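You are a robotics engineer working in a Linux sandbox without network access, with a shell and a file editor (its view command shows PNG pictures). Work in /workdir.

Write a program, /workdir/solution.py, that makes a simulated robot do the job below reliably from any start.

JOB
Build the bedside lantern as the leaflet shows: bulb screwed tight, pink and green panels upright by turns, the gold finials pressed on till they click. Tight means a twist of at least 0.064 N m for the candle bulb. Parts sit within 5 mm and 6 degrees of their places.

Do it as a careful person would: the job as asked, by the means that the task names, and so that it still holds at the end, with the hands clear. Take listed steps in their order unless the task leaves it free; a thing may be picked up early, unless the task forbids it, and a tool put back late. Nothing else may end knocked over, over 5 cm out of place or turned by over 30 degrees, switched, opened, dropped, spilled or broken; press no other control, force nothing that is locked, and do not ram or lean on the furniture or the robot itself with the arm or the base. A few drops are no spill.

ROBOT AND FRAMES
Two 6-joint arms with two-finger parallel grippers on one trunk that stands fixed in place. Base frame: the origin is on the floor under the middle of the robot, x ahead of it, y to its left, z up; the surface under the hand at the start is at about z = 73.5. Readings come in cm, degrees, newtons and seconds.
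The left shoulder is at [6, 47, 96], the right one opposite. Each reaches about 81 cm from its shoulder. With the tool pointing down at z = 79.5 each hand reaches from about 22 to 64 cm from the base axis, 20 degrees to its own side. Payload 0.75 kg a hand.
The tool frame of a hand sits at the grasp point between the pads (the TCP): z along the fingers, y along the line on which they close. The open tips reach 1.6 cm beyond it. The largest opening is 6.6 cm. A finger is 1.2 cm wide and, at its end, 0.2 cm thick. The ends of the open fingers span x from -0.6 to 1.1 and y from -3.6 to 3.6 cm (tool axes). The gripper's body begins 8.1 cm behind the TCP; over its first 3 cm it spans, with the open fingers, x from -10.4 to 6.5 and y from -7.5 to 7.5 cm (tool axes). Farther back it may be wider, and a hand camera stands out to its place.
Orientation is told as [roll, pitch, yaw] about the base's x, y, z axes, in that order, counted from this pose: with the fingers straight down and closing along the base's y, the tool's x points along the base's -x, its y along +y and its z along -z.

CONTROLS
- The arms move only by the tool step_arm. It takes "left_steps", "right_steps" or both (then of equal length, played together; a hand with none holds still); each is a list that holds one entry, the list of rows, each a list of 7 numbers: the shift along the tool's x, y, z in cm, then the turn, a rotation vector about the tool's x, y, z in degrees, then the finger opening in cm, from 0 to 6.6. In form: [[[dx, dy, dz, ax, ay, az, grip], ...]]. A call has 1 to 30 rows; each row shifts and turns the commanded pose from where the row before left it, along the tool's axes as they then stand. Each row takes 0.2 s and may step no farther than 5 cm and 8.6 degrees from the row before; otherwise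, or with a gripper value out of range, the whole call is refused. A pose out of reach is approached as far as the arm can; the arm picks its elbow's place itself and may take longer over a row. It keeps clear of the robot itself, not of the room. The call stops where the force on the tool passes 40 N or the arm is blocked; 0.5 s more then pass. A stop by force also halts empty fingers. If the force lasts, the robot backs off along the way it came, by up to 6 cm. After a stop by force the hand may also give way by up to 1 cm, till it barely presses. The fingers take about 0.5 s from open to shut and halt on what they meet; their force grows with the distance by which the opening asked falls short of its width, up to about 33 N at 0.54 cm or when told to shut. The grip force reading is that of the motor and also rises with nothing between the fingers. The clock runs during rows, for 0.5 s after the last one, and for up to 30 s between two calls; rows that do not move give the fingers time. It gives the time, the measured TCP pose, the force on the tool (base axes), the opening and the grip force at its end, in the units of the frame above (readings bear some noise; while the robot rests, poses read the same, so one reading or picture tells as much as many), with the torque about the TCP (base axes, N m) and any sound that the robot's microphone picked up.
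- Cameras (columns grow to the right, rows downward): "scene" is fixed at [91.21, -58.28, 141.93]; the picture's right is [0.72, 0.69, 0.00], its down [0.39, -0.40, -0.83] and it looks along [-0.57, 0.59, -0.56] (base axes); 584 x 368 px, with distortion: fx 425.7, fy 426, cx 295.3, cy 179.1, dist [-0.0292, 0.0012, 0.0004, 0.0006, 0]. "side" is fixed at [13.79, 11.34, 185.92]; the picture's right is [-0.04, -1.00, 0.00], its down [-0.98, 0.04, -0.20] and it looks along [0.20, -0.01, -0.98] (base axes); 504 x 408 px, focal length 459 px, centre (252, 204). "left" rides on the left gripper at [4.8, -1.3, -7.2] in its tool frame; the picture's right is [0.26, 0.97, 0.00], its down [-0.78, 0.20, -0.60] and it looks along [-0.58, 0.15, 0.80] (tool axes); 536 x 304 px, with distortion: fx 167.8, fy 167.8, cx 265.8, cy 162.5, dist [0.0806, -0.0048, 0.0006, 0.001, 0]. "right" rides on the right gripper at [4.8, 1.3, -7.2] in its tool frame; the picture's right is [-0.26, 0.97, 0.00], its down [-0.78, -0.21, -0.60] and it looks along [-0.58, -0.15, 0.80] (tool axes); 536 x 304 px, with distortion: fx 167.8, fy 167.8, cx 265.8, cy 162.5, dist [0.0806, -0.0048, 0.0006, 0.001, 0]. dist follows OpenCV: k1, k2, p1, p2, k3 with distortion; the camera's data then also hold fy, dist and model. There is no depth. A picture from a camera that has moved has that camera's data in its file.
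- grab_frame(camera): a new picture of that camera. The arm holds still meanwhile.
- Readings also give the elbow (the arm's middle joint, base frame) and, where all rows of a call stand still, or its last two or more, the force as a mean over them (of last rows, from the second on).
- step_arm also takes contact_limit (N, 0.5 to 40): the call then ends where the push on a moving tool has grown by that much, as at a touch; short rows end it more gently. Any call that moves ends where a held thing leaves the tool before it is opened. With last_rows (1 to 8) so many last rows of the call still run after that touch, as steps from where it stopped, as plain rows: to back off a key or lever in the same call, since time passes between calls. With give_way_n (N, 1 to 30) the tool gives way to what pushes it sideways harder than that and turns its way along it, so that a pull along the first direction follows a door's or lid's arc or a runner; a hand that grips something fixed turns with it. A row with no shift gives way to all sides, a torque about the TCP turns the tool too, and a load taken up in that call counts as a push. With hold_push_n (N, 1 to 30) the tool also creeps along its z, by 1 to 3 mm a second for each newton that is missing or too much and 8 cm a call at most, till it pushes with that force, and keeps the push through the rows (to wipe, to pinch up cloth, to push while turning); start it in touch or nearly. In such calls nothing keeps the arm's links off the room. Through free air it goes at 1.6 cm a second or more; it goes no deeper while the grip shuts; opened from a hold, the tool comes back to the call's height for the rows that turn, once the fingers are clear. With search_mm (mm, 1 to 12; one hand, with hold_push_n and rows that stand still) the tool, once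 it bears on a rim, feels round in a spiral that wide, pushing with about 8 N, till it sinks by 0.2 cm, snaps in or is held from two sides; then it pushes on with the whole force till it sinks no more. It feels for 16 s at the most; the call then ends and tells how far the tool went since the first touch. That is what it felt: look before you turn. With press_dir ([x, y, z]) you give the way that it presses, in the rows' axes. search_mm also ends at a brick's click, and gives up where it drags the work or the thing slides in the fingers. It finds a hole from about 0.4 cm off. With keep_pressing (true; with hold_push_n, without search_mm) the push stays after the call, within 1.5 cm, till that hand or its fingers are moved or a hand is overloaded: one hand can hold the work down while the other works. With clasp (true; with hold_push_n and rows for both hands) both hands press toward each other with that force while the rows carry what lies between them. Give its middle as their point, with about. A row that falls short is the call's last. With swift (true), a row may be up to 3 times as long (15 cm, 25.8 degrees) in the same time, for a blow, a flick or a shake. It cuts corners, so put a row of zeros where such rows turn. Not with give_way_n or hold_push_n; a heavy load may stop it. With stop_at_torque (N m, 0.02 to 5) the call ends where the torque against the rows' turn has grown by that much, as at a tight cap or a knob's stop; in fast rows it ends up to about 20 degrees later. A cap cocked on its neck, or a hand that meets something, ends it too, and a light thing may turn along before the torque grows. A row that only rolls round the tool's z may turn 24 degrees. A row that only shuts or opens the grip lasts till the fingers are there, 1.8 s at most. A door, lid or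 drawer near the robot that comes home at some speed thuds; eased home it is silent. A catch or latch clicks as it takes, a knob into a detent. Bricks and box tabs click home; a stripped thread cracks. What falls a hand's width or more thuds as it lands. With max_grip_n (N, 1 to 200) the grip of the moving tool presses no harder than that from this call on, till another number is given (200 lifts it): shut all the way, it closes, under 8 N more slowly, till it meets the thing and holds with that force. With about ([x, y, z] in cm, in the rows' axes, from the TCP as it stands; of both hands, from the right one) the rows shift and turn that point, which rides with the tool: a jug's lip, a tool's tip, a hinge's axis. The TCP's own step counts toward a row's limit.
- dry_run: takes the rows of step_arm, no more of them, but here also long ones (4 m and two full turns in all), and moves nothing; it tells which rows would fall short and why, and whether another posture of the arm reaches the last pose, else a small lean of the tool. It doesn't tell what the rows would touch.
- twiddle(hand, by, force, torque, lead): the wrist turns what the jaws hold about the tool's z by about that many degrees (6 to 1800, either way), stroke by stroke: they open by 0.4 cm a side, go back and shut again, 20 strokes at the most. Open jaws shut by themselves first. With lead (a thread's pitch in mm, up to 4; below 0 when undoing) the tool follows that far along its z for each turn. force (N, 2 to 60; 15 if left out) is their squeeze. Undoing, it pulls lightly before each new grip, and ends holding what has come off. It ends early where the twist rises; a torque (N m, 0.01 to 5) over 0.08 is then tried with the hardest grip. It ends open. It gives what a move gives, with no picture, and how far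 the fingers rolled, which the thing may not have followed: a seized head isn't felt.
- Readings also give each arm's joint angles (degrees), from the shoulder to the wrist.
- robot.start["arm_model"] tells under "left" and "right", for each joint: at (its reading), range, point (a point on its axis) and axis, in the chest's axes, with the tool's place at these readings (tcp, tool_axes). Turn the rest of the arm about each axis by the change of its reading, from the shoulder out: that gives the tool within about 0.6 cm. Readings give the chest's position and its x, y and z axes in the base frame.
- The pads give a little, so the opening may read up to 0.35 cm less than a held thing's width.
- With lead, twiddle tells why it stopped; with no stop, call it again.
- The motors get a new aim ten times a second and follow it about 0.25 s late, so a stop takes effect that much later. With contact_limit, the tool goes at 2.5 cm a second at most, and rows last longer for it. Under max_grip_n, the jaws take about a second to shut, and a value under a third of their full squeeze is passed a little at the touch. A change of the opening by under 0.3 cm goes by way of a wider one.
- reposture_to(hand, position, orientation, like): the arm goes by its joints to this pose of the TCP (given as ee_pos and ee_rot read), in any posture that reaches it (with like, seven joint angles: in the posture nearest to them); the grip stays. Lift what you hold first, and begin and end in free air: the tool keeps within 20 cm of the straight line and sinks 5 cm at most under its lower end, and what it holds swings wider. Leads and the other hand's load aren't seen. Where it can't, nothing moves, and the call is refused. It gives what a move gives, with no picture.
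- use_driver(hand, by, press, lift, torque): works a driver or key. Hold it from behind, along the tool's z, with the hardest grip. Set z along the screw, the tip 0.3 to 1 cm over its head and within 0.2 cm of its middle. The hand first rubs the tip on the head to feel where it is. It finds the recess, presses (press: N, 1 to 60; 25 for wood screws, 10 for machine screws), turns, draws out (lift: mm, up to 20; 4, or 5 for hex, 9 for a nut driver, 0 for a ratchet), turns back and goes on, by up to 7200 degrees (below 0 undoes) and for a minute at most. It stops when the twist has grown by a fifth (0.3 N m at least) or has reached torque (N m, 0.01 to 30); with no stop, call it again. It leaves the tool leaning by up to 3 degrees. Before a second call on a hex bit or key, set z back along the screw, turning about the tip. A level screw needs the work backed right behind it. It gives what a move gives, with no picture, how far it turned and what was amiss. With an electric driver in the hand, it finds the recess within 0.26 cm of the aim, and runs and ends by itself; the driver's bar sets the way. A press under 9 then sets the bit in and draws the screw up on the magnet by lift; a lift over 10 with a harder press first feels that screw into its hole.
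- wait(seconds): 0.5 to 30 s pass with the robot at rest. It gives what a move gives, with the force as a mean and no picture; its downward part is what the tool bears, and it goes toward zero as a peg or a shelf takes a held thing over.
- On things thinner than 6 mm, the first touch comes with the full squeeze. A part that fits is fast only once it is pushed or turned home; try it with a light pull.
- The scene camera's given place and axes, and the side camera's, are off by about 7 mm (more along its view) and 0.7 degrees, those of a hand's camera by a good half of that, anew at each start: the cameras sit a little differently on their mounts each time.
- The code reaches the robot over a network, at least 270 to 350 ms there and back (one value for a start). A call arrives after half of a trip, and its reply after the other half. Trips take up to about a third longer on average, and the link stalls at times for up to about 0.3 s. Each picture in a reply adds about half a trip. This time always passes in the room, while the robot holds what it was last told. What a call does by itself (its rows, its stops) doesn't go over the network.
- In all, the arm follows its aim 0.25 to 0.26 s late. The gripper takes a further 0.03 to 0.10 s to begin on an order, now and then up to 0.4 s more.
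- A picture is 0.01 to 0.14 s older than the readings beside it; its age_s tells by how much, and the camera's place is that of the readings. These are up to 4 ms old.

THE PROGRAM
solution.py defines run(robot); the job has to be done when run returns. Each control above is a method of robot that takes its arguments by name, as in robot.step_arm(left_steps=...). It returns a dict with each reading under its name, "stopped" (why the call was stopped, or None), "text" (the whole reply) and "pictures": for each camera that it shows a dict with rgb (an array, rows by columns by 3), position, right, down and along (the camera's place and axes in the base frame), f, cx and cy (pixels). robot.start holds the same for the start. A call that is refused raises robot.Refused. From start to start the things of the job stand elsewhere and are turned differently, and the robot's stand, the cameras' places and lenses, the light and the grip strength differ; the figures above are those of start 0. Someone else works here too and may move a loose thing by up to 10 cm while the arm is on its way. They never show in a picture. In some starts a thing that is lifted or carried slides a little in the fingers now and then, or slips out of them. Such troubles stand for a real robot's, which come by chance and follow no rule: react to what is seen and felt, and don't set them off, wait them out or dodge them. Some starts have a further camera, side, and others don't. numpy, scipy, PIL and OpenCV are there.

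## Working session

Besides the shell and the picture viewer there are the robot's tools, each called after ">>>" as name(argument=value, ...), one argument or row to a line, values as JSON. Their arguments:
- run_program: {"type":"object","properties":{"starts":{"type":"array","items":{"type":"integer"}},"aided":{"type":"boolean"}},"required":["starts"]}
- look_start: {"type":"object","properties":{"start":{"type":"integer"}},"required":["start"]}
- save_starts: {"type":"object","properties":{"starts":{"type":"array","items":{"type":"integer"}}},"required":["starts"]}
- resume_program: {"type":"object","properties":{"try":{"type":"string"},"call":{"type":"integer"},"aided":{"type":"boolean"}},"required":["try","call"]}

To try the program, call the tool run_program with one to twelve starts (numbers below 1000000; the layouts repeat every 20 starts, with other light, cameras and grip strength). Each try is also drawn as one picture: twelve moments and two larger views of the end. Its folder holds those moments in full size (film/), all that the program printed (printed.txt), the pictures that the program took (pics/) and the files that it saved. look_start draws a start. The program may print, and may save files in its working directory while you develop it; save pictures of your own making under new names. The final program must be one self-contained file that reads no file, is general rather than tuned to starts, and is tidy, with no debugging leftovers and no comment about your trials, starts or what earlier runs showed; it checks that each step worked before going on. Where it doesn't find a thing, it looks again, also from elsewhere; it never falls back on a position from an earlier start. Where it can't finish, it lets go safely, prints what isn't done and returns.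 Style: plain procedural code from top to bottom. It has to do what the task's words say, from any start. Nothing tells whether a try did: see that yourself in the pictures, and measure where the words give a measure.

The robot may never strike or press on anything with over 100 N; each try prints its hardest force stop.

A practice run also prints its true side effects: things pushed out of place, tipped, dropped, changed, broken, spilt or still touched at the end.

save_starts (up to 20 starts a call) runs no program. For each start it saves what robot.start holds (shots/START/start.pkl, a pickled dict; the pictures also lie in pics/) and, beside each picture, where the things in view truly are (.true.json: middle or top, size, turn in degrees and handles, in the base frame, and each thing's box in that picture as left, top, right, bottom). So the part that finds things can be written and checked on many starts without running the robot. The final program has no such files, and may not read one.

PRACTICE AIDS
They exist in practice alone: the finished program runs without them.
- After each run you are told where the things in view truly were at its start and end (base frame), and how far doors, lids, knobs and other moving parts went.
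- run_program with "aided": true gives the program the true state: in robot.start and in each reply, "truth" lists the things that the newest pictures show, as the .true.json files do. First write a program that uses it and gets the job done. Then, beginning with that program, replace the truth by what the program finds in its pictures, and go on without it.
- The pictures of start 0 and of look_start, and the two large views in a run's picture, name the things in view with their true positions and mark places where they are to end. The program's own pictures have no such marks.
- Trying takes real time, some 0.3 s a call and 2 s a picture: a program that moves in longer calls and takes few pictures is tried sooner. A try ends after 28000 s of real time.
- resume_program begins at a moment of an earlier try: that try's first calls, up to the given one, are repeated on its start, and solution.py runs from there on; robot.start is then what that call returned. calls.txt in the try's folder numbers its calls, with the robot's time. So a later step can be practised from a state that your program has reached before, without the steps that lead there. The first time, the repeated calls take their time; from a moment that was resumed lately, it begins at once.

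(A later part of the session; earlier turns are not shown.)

>>> run_program(
  starts=[132,133,134,135,136,137,138,139,140,143,147,148],
)

```text
start 132: the program ran to its end; ended at 1514 s after 853 calls; force stops 0; side effects: none; picture: runs/020_start132/film.png
truly, at the start (base frame, cm): lantern base middle [38.0, 5.3, 77.1], turned -90.0 degrees; lantern post middle [46.1, 20.3, 82.4], turned -90.0 degrees; plum blossom panel middle [45.7, 32.5, 81.2], turned -90.0 degrees; lantern post middle [43.1, 25.3, 82.4], turned -90.0 degrees; bamboo panel middle [37.7, 32.5, 81.2], turned -90.0 degrees; lantern post middle [39.3, 20.3, 82.4], turned -90.0 degrees; plum blossom panel middle [29.7, 32.6, 81.2], turned -90.0 degrees; lantern post middle [36.3, 25.3, 82.4], turned -90.0 degrees; bamboo panel middle [45.7, 41.0, 81.2], turned -90.0 degrees; lantern post middle [32.5, 20.4, 82.4], turned -90.0 degrees; plum blossom panel middle [37.7, 41.0, 81.2], turned -90.0 degrees; lantern post middle [29.5, 25.4, 82.4], turned -90.0 degrees; bamboo panel middle [29.7, 41.1, 81.2], turned -90.0 degrees; lantern crown middle [45.1, -18.6, 76.4], turned 5.0 degrees; gold finial middle [30.3, -26.5, 75.6], turned -49.0 degrees; gold finial middle [33.0, -30.7, 75.6], turned -5.0 degrees
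truly, at the end (base frame, cm): lantern base middle [38.1, 5.2, 77.1], turned -90.0 degrees; lantern post middle [38.1, 13.2, 84.4], turned -105.0 degrees; plum blossom panel middle [31.2, 5.2, 83.2], turned -90.0 degrees; lantern post middle [45.1, 1.2, 84.4], turned -117.0 degrees; bamboo panel middle [45.1, 5.2, 83.2], turned -90.0 degrees; lantern post middle [31.2, 9.2, 84.4], turned -101.0 degrees; plum blossom panel middle [41.5, -0.8, 83.2], turned -150.0 degrees; lantern post middle [45.1, 9.2, 84.4], turned -109.0 degrees; bamboo panel middle [34.8, -0.5, 83.2], turned -30.0 degrees; lantern post middle [38.1, -2.8, 84.4], turned -100.0 degrees; plum blossom panel middle [41.8, 11.5, 83.2], turned -30.0 degrees; lantern post middle [31.2, 1.2, 84.4], turned -103.0 degrees; bamboo panel middle [34.6, 11.2, 83.2], turned 30.0 degrees; lantern crown middle [38.1, 5.2, 92.2], turned 30.0 degrees; gold finial middle [38.1, -2.8, 92.6], turned -68.0 degrees; gold finial middle [38.1, 13.1, 92.6], turned -174.0 degrees
The lantern is built.

start 133: the program ran to its end; ended at 1471 s after 801 calls; force stops 0; side effects: none; picture: runs/020_start133/film.png
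truly, at the start (base frame, cm): lantern base middle [28.8, 3.1, 77.1], turned -91.0 degrees; lantern post middle [37.0, 18.0, 82.4], turned -91.0 degrees; plum blossom panel middle [36.6, 30.2, 81.2], turned -91.0 degrees; lantern post middle [34.1, 23.0, 82.4], turned -91.0 degrees; bamboo panel middle [28.6, 30.3, 81.2], turned -91.0 degrees; lantern post middle [30.2, 18.0, 82.4], turned -91.0 degrees; plum blossom panel middle [20.7, 30.4, 81.2], turned -91.0 degrees; lantern post middle [27.3, 23.1, 82.4], turned -91.0 degrees; bamboo panel middle [36.8, 38.7, 81.2], turned -91.0 degrees; lantern post middle [23.4, 18.1, 82.4], turned -91.0 degrees; plum blossom panel middle [28.8, 38.8, 81.2], turned -91.0 degrees; lantern post middle [20.5, 23.2, 82.4], turned -91.0 degrees; bamboo panel middle [20.8, 38.9, 81.2], turned -91.0 degrees; lantern crown middle [27.5, -19.4, 76.4], turned -91.0 degrees; gold finial middle [20.4, -32.3, 75.6], turned -91.0 degrees; gold finial middle [27.6, -35.3, 75.6], turned 51.0 degrees
truly, at the end (base frame, cm): lantern base middle [28.2, 3.9, 77.1], turned -90.0 degrees; lantern post middle [35.1, -0.1, 84.4], turned -103.0 degrees; plum blossom panel middle [21.2, 4.0, 83.2], turned -90.0 degrees; lantern post middle [35.1, 7.9, 84.4], turned -104.0 degrees; bamboo panel middle [24.7, -2.1, 83.2], turned -30.0 degrees; lantern post middle [28.2, 11.9, 84.4], turned -104.0 degrees; plum blossom panel middle [31.7, -2.1, 83.2], turned -150.0 degrees; lantern post middle [21.2, 0.0, 84.4], turned -125.0 degrees; bamboo panel middle [35.1, 3.9, 83.2], turned -91.0 degrees; lantern post middle [28.2, -4.0, 84.4], turned -101.0 degrees; plum blossom panel middle [31.7, 9.9, 83.2], turned -30.0 degrees; lantern post middle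 [21.3, 8.0, 84.4], turned -104.0 degrees; bamboo panel middle [24.8, 10.0, 83.2], turned -150.0 degrees; lantern crown middle [28.2, 4.0, 92.2], turned -150.0 degrees; gold finial middle [21.3, 0.0, 92.6], turned -100.0 degrees; gold finial middle [28.2, 11.9, 92.6], turned -114.0 degrees
Trouble: the base isn't where it was.
Trouble: the right arm was stopped: out of reach.
Trouble: the right arm was stopped: out of reach.
Trouble: the right arm was stopped: out of reach.
The lantern is built.

start 134: the program ran to its end; ended at 1510 s after 854 calls; force stops 0; side effects: none; picture: runs/020_start134/film.png
truly, at the start (base frame, cm): lantern base middle [42.9, 5.7, 77.1], turned -91.0 degrees; lantern post middle [51.1, 20.6, 82.4], turned -91.0 degrees; plum blossom panel middle [50.8, 32.8, 81.2], turned -91.0 degrees; lantern post middle [48.2, 25.6, 82.4], turned -91.0 degrees; bamboo panel middle [42.8, 32.9, 81.2], turned -91.0 degrees; lantern post middle [44.3, 20.7, 82.4], turned -91.0 degrees; plum blossom panel middle [34.8, 33.0, 81.2], turned -91.0 degrees; lantern post middle [41.4, 25.7, 82.4], turned -91.0 degrees; bamboo panel middle [50.9, 41.3, 81.2], turned -91.0 degrees; lantern post middle [37.5, 20.8, 82.4], turned -91.0 degrees; plum blossom panel middle [42.9, 41.4, 81.2], turned -91.0 degrees; lantern post middle [34.6, 25.8, 82.4], turned -91.0 degrees; bamboo panel middle [34.9, 41.5, 81.2], turned -91.0 degrees; lantern crown middle [41.6, -16.8, 76.4], turned -91.0 degrees; gold finial middle [36.8, -31.1, 75.6], turned -88.0 degrees; gold finial middle [41.7, -30.5, 75.6], turned 100.0 degrees
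truly, at the end (base frame, cm): lantern base middle [42.6, 6.2, 77.1], turned -90.0 degrees; lantern post middle [49.6, 10.2, 84.4], turned -122.0 degrees; plum blossom panel middle [35.7, 6.2, 83.2], turned -90.0 degrees; lantern post middle [35.7, 2.2, 84.4], turned -125.0 degrees; bamboo panel middle [39.2, 0.2, 83.2], turned -30.0 degrees; lantern post middle [42.6, 14.1, 84.4], turned -103.0 degrees; plum blossom panel middle [46.0, 0.2, 83.2], turned -150.0 degrees; lantern post middle [42.6, -1.8, 84.4], turned -101.0 degrees; bamboo panel middle [49.6, 6.2, 83.2], turned -90.0 degrees; lantern post middle [49.6, 2.2, 84.4], turned -101.0 degrees; plum blossom panel middle [46.2, 12.2, 83.2], turned -30.0 degrees; lantern post middle [35.7, 10.2, 84.4], turned -113.0 degrees; bamboo panel middle [39.2, 12.2, 83.2], turned 30.0 degrees; lantern crown middle [42.6, 6.2, 92.2], turned 30.0 degrees; gold finial middle [42.6, 14.1, 92.6], turned 154.0 degrees; gold finial middle [49.6, 10.1, 92.6], turned -111.0 degrees
The lantern is built.

start 135: the program ran to its end; ended at 1429 s after 812 calls; force stops 0; side effects: none; picture: runs/020_start135/film.png
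truly, at the start (base frame, cm): lantern base middle [37.5, 0.0, 77.1], turned -90.0 degrees; lantern post middle [45.5, 15.0, 82.4], turned -90.0 degrees; plum blossom panel middle [45.0, 27.2, 81.2], turned -90.0 degrees; lantern post middle [42.5, 20.0, 82.4], turned -90.0 degrees; bamboo panel middle [37.0, 27.2, 81.2], turned -90.0 degrees; lantern post middle [38.7, 15.0, 82.4], turned -90.0 degrees; plum blossom panel middle [29.0, 27.2, 81.2], turned -90.0 degrees; lantern post middle [35.7, 20.0, 82.4], turned -90.0 degrees; bamboo panel middle [45.0, 35.7, 81.2], turned -90.0 degrees; lantern post middle [31.9, 15.0, 82.4], turned -90.0 degrees; plum blossom panel middle [37.0, 35.7, 81.2], turned -90.0 degrees; lantern post middle [28.9, 20.0, 82.4], turned -90.0 degrees; bamboo panel middle [29.0, 35.7, 81.2], turned -90.0 degrees; lantern crown middle [36.5, -22.5, 76.4], turned -90.0 degrees; gold finial middle [29.5, -35.5, 75.6], turned -90.0 degrees; gold finial middle [34.4, -37.5, 75.6], turned 96.0 degrees
truly, at the end (base frame, cm): lantern base middle [37.4, -0.2, 77.1], turned -91.0 degrees; lantern post middle [44.2, -4.4, 84.4], turned -105.0 degrees; plum blossom panel middle [30.4, 0.0, 83.2], turned -91.0 degrees; lantern post middle [30.4, -4.1, 84.4], turned -131.0 degrees; bamboo panel middle [44.3, -0.4, 83.2], turned -91.0 degrees; lantern post middle [37.6, 7.8, 84.4], turned -102.0 degrees; plum blossom panel middle [40.8, -6.3, 83.2], turned -152.0 degrees; lantern post middle [37.2, -8.2, 84.4], turned -105.0 degrees; bamboo panel middle [33.7, -6.1, 83.2], turned -32.0 degrees; lantern post middle [44.4, 3.6, 84.4], turned -87.0 degrees; plum blossom panel middle [41.0, 5.6, 83.2], turned -32.0 degrees; lantern post middle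 [30.6, 4.0, 84.4], turned -94.0 degrees; bamboo panel middle [34.1, 5.9, 83.2], turned 29.0 degrees; lantern crown middle [37.4, -0.2, 92.2], turned -31.0 degrees; gold finial middle [30.6, 4.0, 92.6], turned 83.0 degrees; gold finial middle [44.4, 3.6, 92.6], turned -76.0 degrees
The lantern is built.

start 136: the program ran to its end; ended at 1491 s after 835 calls; force stops 0; side effects: none; picture: runs/020_start136/film.png
truly, at the start (base frame, cm): lantern base middle [38.0, 11.4, 77.1], turned -91.0 degrees; lantern post middle [46.1, 26.3, 82.4], turned -91.0 degrees; plum blossom panel middle [45.7, 38.5, 81.2], turned -91.0 degrees; lantern post middle [43.1, 31.4, 82.4], turned -91.0 degrees; bamboo panel middle [37.7, 38.6, 81.2], turned -91.0 degrees; lantern post middle [39.3, 26.4, 82.4], turned -91.0 degrees; plum blossom panel middle [29.7, 38.7, 81.2], turned -91.0 degrees; lantern post middle [36.3, 31.4, 82.4], turned -91.0 degrees; bamboo panel middle [45.8, 47.0, 81.2], turned -91.0 degrees; lantern post middle [32.5, 26.4, 82.4], turned -91.0 degrees; plum blossom panel middle [37.8, 47.1, 81.2], turned -91.0 degrees; lantern post middle [29.5, 31.5, 82.4], turned -91.0 degrees; bamboo panel middle [29.8, 47.2, 81.2], turned -91.0 degrees; lantern crown middle [36.8, -11.1, 76.4], turned -91.0 degrees; gold finial middle [29.6, -24.0, 75.6], turned -91.0 degrees; gold finial middle [34.0, -24.0, 75.6], turned -168.0 degrees
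truly, at the end (base frame, cm): lantern base middle [36.9, 12.7, 77.1], turned -88.0 degrees; lantern post middle [43.9, 8.9, 84.4], turned -123.0 degrees; plum blossom panel middle [30.0, 12.6, 83.2], turned -89.0 degrees; lantern post middle [30.1, 8.5, 84.4], turned -125.0 degrees; bamboo panel middle [43.8, 12.9, 83.2], turned -88.0 degrees; lantern post middle [36.7, 20.7, 84.4], turned -103.0 degrees; plum blossom panel middle [40.5, 6.8, 83.2], turned 32.0 degrees; lantern post middle [37.1, 4.7, 84.4], turned -114.0 degrees; bamboo panel middle [33.2, 18.6, 83.2], turned -148.0 degrees; lantern post middle [43.7, 16.9, 84.4], turned -84.0 degrees; plum blossom panel middle [40.2, 18.8, 83.2], turned 152.0 degrees; lantern post middle [29.8, 16.5, 84.4], turned -117.0 degrees; bamboo panel middle [33.6, 6.6, 83.2], turned 151.0 degrees; lantern crown middle [36.9, 12.7, 92.2], turned -89.0 degrees; gold finial middle [43.9, 8.9, 92.6], turned 147.0 degrees; gold finial middle [37.1, 4.7, 92.6], turned 45.0 degrees
The lantern is built.

start 137: the program ran to its end; ended at 1363 s after 799 calls; force stops 0; side effects: none; picture: runs/020_start137/film.png
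truly, at the start (base frame, cm): lantern base middle [38.9, 7.0, 77.1], turned -89.0 degrees; lantern post middle [46.7, 22.1, 82.4], turned -89.0 degrees; plum blossom panel middle [46.1, 34.3, 81.2], turned -89.0 degrees; lantern post middle [43.7, 27.0, 82.4], turned -89.0 degrees; bamboo panel middle [38.1, 34.2, 81.2], turned -89.0 degrees; lantern post middle [39.9, 22.0, 82.4], turned -89.0 degrees; plum blossom panel middle [30.1, 34.1, 81.2], turned -89.0 degrees; lantern post middle [36.9, 27.0, 82.4], turned -89.0 degrees; bamboo panel middle [46.0, 42.8, 81.2], turned -89.0 degrees; lantern post middle [33.1, 21.9, 82.4], turned -89.0 degrees; plum blossom panel middle [38.0, 42.7, 81.2], turned -89.0 degrees; lantern post middle [30.1, 26.9, 82.4], turned -89.0 degrees; bamboo panel middle [30.0, 42.6, 81.2], turned -89.0 degrees; lantern crown middle [38.1, -15.5, 76.4], turned -89.0 degrees; gold finial middle [31.9, -29.2, 75.6], turned 116.0 degrees; gold finial middle [36.7, -28.5, 75.6], turned -89.0 degrees
truly, at the end (base frame, cm): lantern base middle [38.9, 7.0, 77.1], turned -89.0 degrees; lantern post middle [32.0, 3.0, 84.4], turned -99.0 degrees; plum blossom panel middle [32.0, 7.0, 83.2], turned -89.0 degrees; lantern post middle [45.8, 11.1, 84.4], turned -120.0 degrees; bamboo panel middle [45.8, 7.1, 83.2], turned -89.0 degrees; lantern post middle [39.0, -1.0, 84.4], turned -107.0 degrees; plum blossom panel middle [42.5, 1.1, 83.2], turned -150.0 degrees; lantern post middle [38.8, 15.0, 84.4], turned -111.0 degrees; bamboo panel middle [35.5, 1.0, 83.2], turned -29.0 degrees; lantern post middle [45.9, 3.1, 84.4], turned -105.0 degrees; plum blossom panel middle [42.2, 13.1, 83.2], turned -29.0 degrees; lantern post middle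 [31.9, 11.0, 84.4], turned -90.0 degrees; bamboo panel middle [35.4, 13.0, 83.2], turned 31.0 degrees; lantern crown middle [38.9, 7.1, 92.2], turned 31.0 degrees; gold finial middle [39.0, -1.0, 92.6], turned 3.0 degrees; gold finial middle [45.9, 3.1, 92.6], turned 154.0 degrees
The lantern is built.

start 138: the program ran to its end; ended at 1389 s after 800 calls; force stops 0; side effects: none; picture: runs/020_start138/film.png
truly, at the start (base frame, cm): lantern base middle [39.6, -0.1, 77.1], turned 84.0 degrees; lantern post middle [45.5, 15.0, 82.4], turned -90.0 degrees; plum blossom panel middle [45.0, 27.2, 81.2], turned -90.0 degrees; lantern post middle [42.5, 20.0, 82.4], turned -90.0 degrees; bamboo panel middle [37.0, 27.2, 81.2], turned -90.0 degrees; lantern post middle [38.7, 15.0, 82.4], turned -90.0 degrees; plum blossom panel middle [29.0, 27.2, 81.2], turned -90.0 degrees; lantern post middle [35.7, 20.0, 82.4], turned -90.0 degrees; bamboo panel middle [45.0, 35.7, 81.2], turned -90.0 degrees; lantern post middle [31.9, 15.0, 82.4], turned -90.0 degrees; plum blossom panel middle [37.0, 35.7, 81.2], turned -90.0 degrees; lantern post middle [28.9, 20.0, 82.4], turned -90.0 degrees; bamboo panel middle [29.0, 35.7, 81.2], turned -90.0 degrees; lantern crown middle [36.5, -22.5, 76.4], turned -90.0 degrees; gold finial middle [29.5, -35.5, 75.6], turned -90.0 degrees; gold finial middle [35.0, -35.5, 75.6], turned -90.0 degrees
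truly, at the end (base frame, cm): lantern base middle [39.3, -0.7, 77.1], turned 85.0 degrees; lantern post middle [45.8, -5.3, 84.4], turned -85.0 degrees; plum blossom panel middle [32.4, -0.1, 83.2], turned -95.0 degrees; lantern post middle [38.6, -8.7, 84.4], turned -132.0 degrees; bamboo panel middle [46.2, -1.4, 83.2], turned -95.0 degrees; lantern post middle [32.7, 3.9, 84.4], turned -94.0 degrees; plum blossom panel middle [42.2, -7.0, 83.2], turned -155.0 degrees; lantern post middle [32.0, -4.1, 84.4], turned -109.0 degrees; bamboo panel middle [35.3, -6.4, 83.2], turned -35.0 degrees; lantern post middle [46.5, 2.6, 84.4], turned -89.0 degrees; plum blossom panel middle [43.3, 4.9, 83.2], turned -36.0 degrees; lantern post middle [40.0, 7.2, 84.4], turned -107.0 degrees; bamboo panel middle [36.3, 5.5, 83.2], turned 25.0 degrees; lantern crown middle [39.3, -0.7, 92.2], turned -35.0 degrees; gold finial middle [40.0, 7.2, 92.6], turned 156.0 degrees; gold finial middle [46.5, 2.7, 92.6], turned 94.0 degrees
The lantern is built.

start 139: the program ran to its end; ended at 1441 s after 793 calls; force stops 0; side effects: none; picture: runs/020_start139/film.png
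truly, at the start (base frame, cm): lantern base middle [32.8, 3.0, 77.1], turned -88.0 degrees; lantern post middle [40.3, 18.3, 82.4], turned -88.0 degrees; plum blossom panel middle [39.4, 30.4, 81.2], turned -88.0 degrees; lantern post middle [37.2, 23.2, 82.4], turned -88.0 degrees; bamboo panel middle [31.4, 30.2, 81.2], turned -88.0 degrees; lantern post middle [33.5, 18.0, 82.4], turned -88.0 degrees; plum blossom panel middle [23.5, 29.9, 81.2], turned -88.0 degrees; lantern post middle [30.4, 22.9, 82.4], turned -88.0 degrees; bamboo panel middle [39.2, 38.9, 81.2], turned -88.0 degrees; lantern post middle [26.7, 17.8, 82.4], turned -88.0 degrees; plum blossom panel middle [31.2, 38.7, 81.2], turned -88.0 degrees; lantern post middle [23.6, 22.7, 82.4], turned -88.0 degrees; bamboo panel middle [23.2, 38.4, 81.2], turned -88.0 degrees; lantern crown middle [32.6, -19.5, 76.4], turned -88.0 degrees; gold finial middle [26.0, -32.7, 75.6], turned -88.0 degrees; gold finial middle [31.5, -32.6, 75.6], turned -88.0 degrees
truly, at the end (base frame, cm): lantern base middle [33.0, 2.7, 77.1], turned -89.0 degrees; lantern post middle [40.0, -1.2, 84.4], turned -103.0 degrees; plum blossom panel middle [36.6, -3.2, 83.2], turned -149.0 degrees; lantern post middle [33.2, -5.3, 84.4], turned -118.0 degrees; bamboo panel middle [29.6, -3.3, 83.2], turned -29.0 degrees; lantern post middle [26.1, 6.6, 84.4], turned -100.0 degrees; plum blossom panel middle [26.1, 2.6, 83.2], turned -89.0 degrees; lantern post middle [26.2, -1.4, 84.4], turned -109.0 degrees; bamboo panel middle [29.4, 8.7, 83.2], turned 31.0 degrees; lantern post middle [39.9, 6.9, 84.4], turned -76.0 degrees; plum blossom panel middle [36.4, 8.8, 83.2], turned -29.0 degrees; lantern post middle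 [32.9, 10.8, 84.4], turned -74.0 degrees; bamboo panel middle [39.9, 2.9, 83.2], turned -89.0 degrees; lantern crown middle [33.0, 2.7, 92.2], turned -149.0 degrees; gold finial middle [32.9, 10.8, 92.6], turned 157.0 degrees; gold finial middle [26.1, 6.6, 92.6], turned 177.0 degrees
Trouble: the finial 4 doesn't lie as it seemed.
The lantern is built.

start 140: the program ran to its end; ended at 1342 s after 789 calls; force stops 0; side effects: none; picture: runs/020_start140/film.png
truly, at the start (base frame, cm): lantern base middle [39.0, 9.4, 77.1], turned -89.0 degrees; lantern post middle [46.7, 24.5, 82.4], turned -89.0 degrees; plum blossom panel middle [46.0, 36.7, 81.2], turned -89.0 degrees; lantern post middle [43.6, 29.4, 82.4], turned -89.0 degrees; bamboo panel middle [38.0, 36.5, 81.2], turned -89.0 degrees; lantern post middle [39.9, 24.4, 82.4], turned -89.0 degrees; plum blossom panel middle [30.0, 36.4, 81.2], turned -89.0 degrees; lantern post middle [36.8, 29.3, 82.4], turned -89.0 degrees; bamboo panel middle [45.8, 45.2, 81.2], turned -89.0 degrees; lantern post middle [33.1, 24.2, 82.4], turned -89.0 degrees; plum blossom panel middle [37.8, 45.0, 81.2], turned -89.0 degrees; lantern post middle [30.0, 29.2, 82.4], turned -89.0 degrees; bamboo panel middle [29.8, 44.9, 81.2], turned -89.0 degrees; lantern crown middle [40.0, -14.7, 76.4], turned 7.0 degrees; gold finial middle [31.7, -26.3, 75.6], turned -89.0 degrees; gold finial middle [37.2, -26.2, 75.6], turned -89.0 degrees
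truly, at the end (base frame, cm): lantern base middle [38.9, 9.6, 77.1], turned -88.0 degrees; lantern post middle [45.7, 13.8, 84.4], turned -104.0 degrees; plum blossom panel middle [42.3, 15.6, 83.2], turned -28.0 degrees; lantern post middle [39.1, 1.6, 84.4], turned -117.0 degrees; bamboo panel middle [45.8, 9.8, 83.2], turned -89.0 degrees; lantern post middle [31.9, 13.4, 84.4], turned -101.0 degrees; plum blossom panel middle [42.6, 3.7, 83.2], turned -149.0 degrees; lantern post middle [45.9, 5.8, 84.4], turned -113.0 degrees; bamboo panel middle [35.7, 3.4, 83.2], turned -28.0 degrees; lantern post middle [32.1, 5.3, 84.4], turned -97.0 degrees; plum blossom panel middle [32.0, 9.3, 83.2], turned -88.0 degrees; lantern post middle [38.6, 17.6, 84.4], turned -95.0 degrees; bamboo panel middle [35.1, 15.6, 83.2], turned 32.0 degrees; lantern crown middle [38.9, 9.6, 92.2], turned 32.0 degrees; gold finial middle [31.8, 13.4, 92.6], turned 149.0 degrees; gold finial middle [45.7, 13.8, 92.6], turned 50.0 degrees
The lantern is built.

start 143: the program ran to its end; ended at 1705 s after 939 calls; force stops 0; side effects: none; picture: runs/020_start143/film.png
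truly, at the start (base frame, cm): lantern base middle [37.5, 0.0, 77.1], turned -90.0 degrees; lantern post middle [45.5, 15.0, 82.4], turned -90.0 degrees; plum blossom panel middle [45.0, 27.2, 81.2], turned -90.0 degrees; lantern post middle [42.5, 20.0, 82.4], turned -90.0 degrees; bamboo panel middle [37.0, 27.2, 81.2], turned -90.0 degrees; lantern post middle [38.7, 15.0, 82.4], turned -90.0 degrees; plum blossom panel middle [29.0, 27.2, 81.2], turned -90.0 degrees; lantern post middle [35.7, 20.0, 82.4], turned -90.0 degrees; bamboo panel middle [45.0, 35.7, 81.2], turned -90.0 degrees; lantern post middle [31.9, 15.0, 82.4], turned -90.0 degrees; plum blossom panel middle [37.0, 35.7, 81.2], turned -90.0 degrees; lantern post middle [28.9, 20.0, 82.4], turned -90.0 degrees; bamboo panel middle [29.0, 35.7, 81.2], turned -90.0 degrees; lantern crown middle [36.5, -22.5, 76.4], turned -90.0 degrees; gold finial middle [29.5, -35.5, 75.6], turned -90.0 degrees; gold finial middle [35.0, -35.5, 75.6], turned -90.0 degrees
truly, at the end (base frame, cm): lantern base middle [37.6, 0.0, 77.1], turned -90.0 degrees; lantern post middle [44.5, -4.0, 84.4], turned -79.0 degrees; plum blossom panel middle [30.6, 0.0, 83.2], turned -90.0 degrees; lantern post middle [44.4, 4.0, 84.4], turned -103.0 degrees; bamboo panel middle [44.5, 0.0, 83.2], turned -90.0 degrees; lantern post middle [30.7, -4.0, 84.4], turned -122.0 degrees; plum blossom panel middle [40.9, -5.7, 83.2], turned -150.0 degrees; lantern post middle [37.6, 8.0, 84.4], turned -101.0 degrees; bamboo panel middle [34.1, -6.0, 83.2], turned -30.0 degrees; lantern post middle [37.6, -8.0, 84.4], turned -78.0 degrees; plum blossom panel middle [41.0, 6.0, 83.2], turned -30.0 degrees; lantern post middle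 [30.6, 4.0, 84.4], turned -101.0 degrees; bamboo panel middle [34.1, 6.0, 83.2], turned 30.0 degrees; lantern crown middle [37.6, 0.0, 92.2], turned -30.0 degrees; gold finial middle [44.5, -4.0, 92.6], turned 77.0 degrees; gold finial middle [37.6, 8.0, 92.6], turned 151.0 degrees
Trouble: the finial 2 doesn't go into its place.
Trouble: the finial 1 doesn't lie as it seemed.
The lantern is built.

start 147: the program ran to its end; ended at 1456 s after 817 calls; force stops 0; side effects: none; picture: runs/020_start147/film.png
truly, at the start (base frame, cm): lantern base middle [37.9, -0.7, 77.1], turned -91.0 degrees; lantern post middle [46.0, 14.2, 82.4], turned -91.0 degrees; plum blossom panel middle [45.7, 26.4, 81.2], turned -91.0 degrees; lantern post middle [43.1, 19.2, 82.4], turned -91.0 degrees; bamboo panel middle [37.7, 26.5, 81.2], turned -91.0 degrees; lantern post middle [39.2, 14.3, 82.4], turned -91.0 degrees; plum blossom panel middle [29.7, 26.6, 81.2], turned -91.0 degrees; lantern post middle [36.3, 19.3, 82.4], turned -91.0 degrees; bamboo panel middle [45.7, 34.9, 81.2], turned -91.0 degrees; lantern post middle [32.4, 14.3, 82.4], turned -91.0 degrees; plum blossom panel middle [37.7, 35.0, 81.2], turned -91.0 degrees; lantern post middle [29.5, 19.4, 82.4], turned -91.0 degrees; bamboo panel middle [29.7, 35.1, 81.2], turned -91.0 degrees; lantern crown middle [36.6, -23.2, 76.4], turned -91.0 degrees; gold finial middle [29.5, -36.1, 75.6], turned -91.0 degrees; gold finial middle [35.0, -36.2, 75.6], turned -91.0 degrees
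truly, at the end (base frame, cm): lantern base middle [37.3, -1.7, 77.1], turned -90.0 degrees; lantern post middle [37.4, -9.8, 84.4], turned -125.0 degrees; plum blossom panel middle [30.4, -1.8, 83.2], turned -90.0 degrees; lantern post middle [30.5, -5.7, 84.4], turned -128.0 degrees; bamboo panel middle [33.8, -7.7, 83.2], turned -30.0 degrees; lantern post middle [37.3, 6.3, 84.4], turned -97.0 degrees; plum blossom panel middle [40.8, -7.8, 83.2], turned -150.0 degrees; lantern post middle [44.3, 2.3, 84.4], turned -107.0 degrees; bamboo panel middle [44.3, -1.8, 83.2], turned -90.0 degrees; lantern post middle [44.3, -5.7, 84.4], turned -103.0 degrees; plum blossom panel middle [40.9, 4.2, 83.2], turned -30.0 degrees; lantern post middle [30.4, 2.3, 84.4], turned -120.0 degrees; bamboo panel middle [34.0, 4.3, 83.2], turned 30.0 degrees; lantern crown middle [37.3, -1.7, 92.2], turned -30.0 degrees; gold finial middle [44.3, -5.7, 92.6], turned 37.0 degrees; gold finial middle [44.3, 2.2, 92.6], turned 95.0 degrees
Trouble: the finial 1 doesn't lie as it seemed.
The lantern is built.

start 148: the program ran to its end; ended at 1626 s after 891 calls; force stops 0; side effects: none; picture: runs/020_start148/film.png
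truly, at the start (base frame, cm): lantern base middle [48.9, -4.9, 77.1], turned -4.0 degrees; lantern post middle [52.0, 10.6, 82.4], turned -90.0 degrees; plum blossom panel middle [51.5, 22.8, 81.2], turned -90.0 degrees; lantern post middle [49.0, 15.6, 82.4], turned -90.0 degrees; bamboo panel middle [43.5, 22.8, 81.2], turned -90.0 degrees; lantern post middle [45.2, 10.6, 82.4], turned -90.0 degrees; plum blossom panel middle [35.5, 22.8, 81.2], turned -90.0 degrees; lantern post middle [42.2, 15.6, 82.4], turned -90.0 degrees; bamboo panel middle [51.5, 31.3, 81.2], turned -90.0 degrees; lantern post middle [38.4, 10.6, 82.4], turned -90.0 degrees; plum blossom panel middle [43.5, 31.3, 81.2], turned -90.0 degrees; lantern post middle [35.4, 15.6, 82.4], turned -90.0 degrees; bamboo panel middle [35.5, 31.3, 81.2], turned -90.0 degrees; lantern crown middle [42.9, -26.9, 76.4], turned -90.0 degrees; gold finial middle [35.9, -39.9, 75.6], turned -90.0 degrees; gold finial middle [45.1, -42.3, 75.6], turned 148.0 degrees
truly, at the end (base frame, cm): lantern base middle [47.3, -3.5, 77.1], turned -2.0 degrees; lantern post middle [43.1, -10.3, 84.4], turned -93.0 degrees; plum blossom panel middle [53.2, -7.1, 83.2], turned -122.0 degrees; lantern post middle [51.5, 3.3, 84.4], turned -97.0 degrees; bamboo panel middle [53.4, -0.3, 83.2], turned -62.0 degrees; lantern post middle [39.3, -3.2, 84.4], turned -109.0 degrees; plum blossom panel middle [47.5, 3.4, 83.2], turned -2.0 degrees; lantern post middle [43.6, 3.6, 84.4], turned -90.0 degrees; bamboo panel middle [41.5, 0.3, 83.2], turned -122.0 degrees; lantern post middle [51.0, -10.5, 84.4], turned -107.0 degrees; plum blossom panel middle [41.2, -6.6, 83.2], turned -62.0 degrees; lantern post middle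 [55.3, -3.8, 84.4], turned -152.0 degrees; bamboo panel middle [47.0, -10.4, 83.2], turned -2.0 degrees; lantern crown middle [47.3, -3.5, 92.2], turned -62.0 degrees; gold finial middle [55.3, -3.8, 92.6], turned 85.0 degrees; gold finial middle [43.1, -10.3, 92.6], turned -16.0 degrees
Trouble: the green 1 can't be brought to its place as it is held.
The lantern is built.
```

```bash
cd /workdir && ls && wc -l src/*.py && cat mk.sh
```

```text
D.pkl
ba.py
bm.py
bm2.py
bm3.py
cpk.py
d1.py
d2.py
d3.py
d4.py
d5.py
d6.py
dev.py
drop.py
e1.py
e2.py
ed.py
ex2.py
ex3.py
fake.py
fg.py
fg2.py
fk2.py
fl.py
fr.py
fr2.py
fr3.py
fv.py
fv2.py
g1.pkl
g1.py
geo.py
head0.py
jid.pkl
jid.py
jid2.py
jid3.py
jid4.py
jid5.pkl
jid5.py
jid6.py
jid7.py
jp.pkl
jr.py
jt.py
kin.py
lay.py
lw.py
mc.py
mk.sh
mod.py
nt.sh
o1.txt
o2.txt
op.py
ov.py
ov2.py
par.pkl
pics
pt.py
pw.py
rec.py
runs
sf.py
sf1.py
sf2.py
shots
solution.py
src
src_v1
src_v2
src_v3
src_v4
src_v5
src_v6
src_v7
src_v7b
src_v8
start0
sv.py
t.py
t1.py
t10.py
t11.py
t12.py
t13.py
t14.py
t15.py
t16.py
t17.py
t18.py
t19.py
t2.py
t20.py
t21.py
t22.py
t23.py
t3.py
t4.py
t5.py
t6.py
t7.py
t8.py
t9.py
tf.py
util.py
v
x1.py
x2.py
zc.py
zf.py
  110 src/p1.py
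  110 src/p2.py
  294 src/p3.py
  220 src/p4.py
  295 src/p5.py
  398 src/p6.py
  357 src/p7.py
 1784 total
#!/bin/bash
# dev build: ./mk.sh [exp.py|-] [run start call]   (with run/start/call: embeds that checkpoint for resume_program)
cd /workdir; X=$1; [ "$X" = "-" ] && X=; cat src/p[0-9].py $X rec.py > solution.py
[ -n "$2" ] && python - >> solution.py <<P
import pickle,base64,glob
cp=pickle.load(open(glob.glob('runs/%03d_start$3*'%int('$2'))[0]+'/cp.pkl','rb'))
print('RESUME = (%d, %r)'%($4,base64.b64encode(cp[$4])))
P
python -c "import ast;ast.parse(open('solution.py').read())"
```

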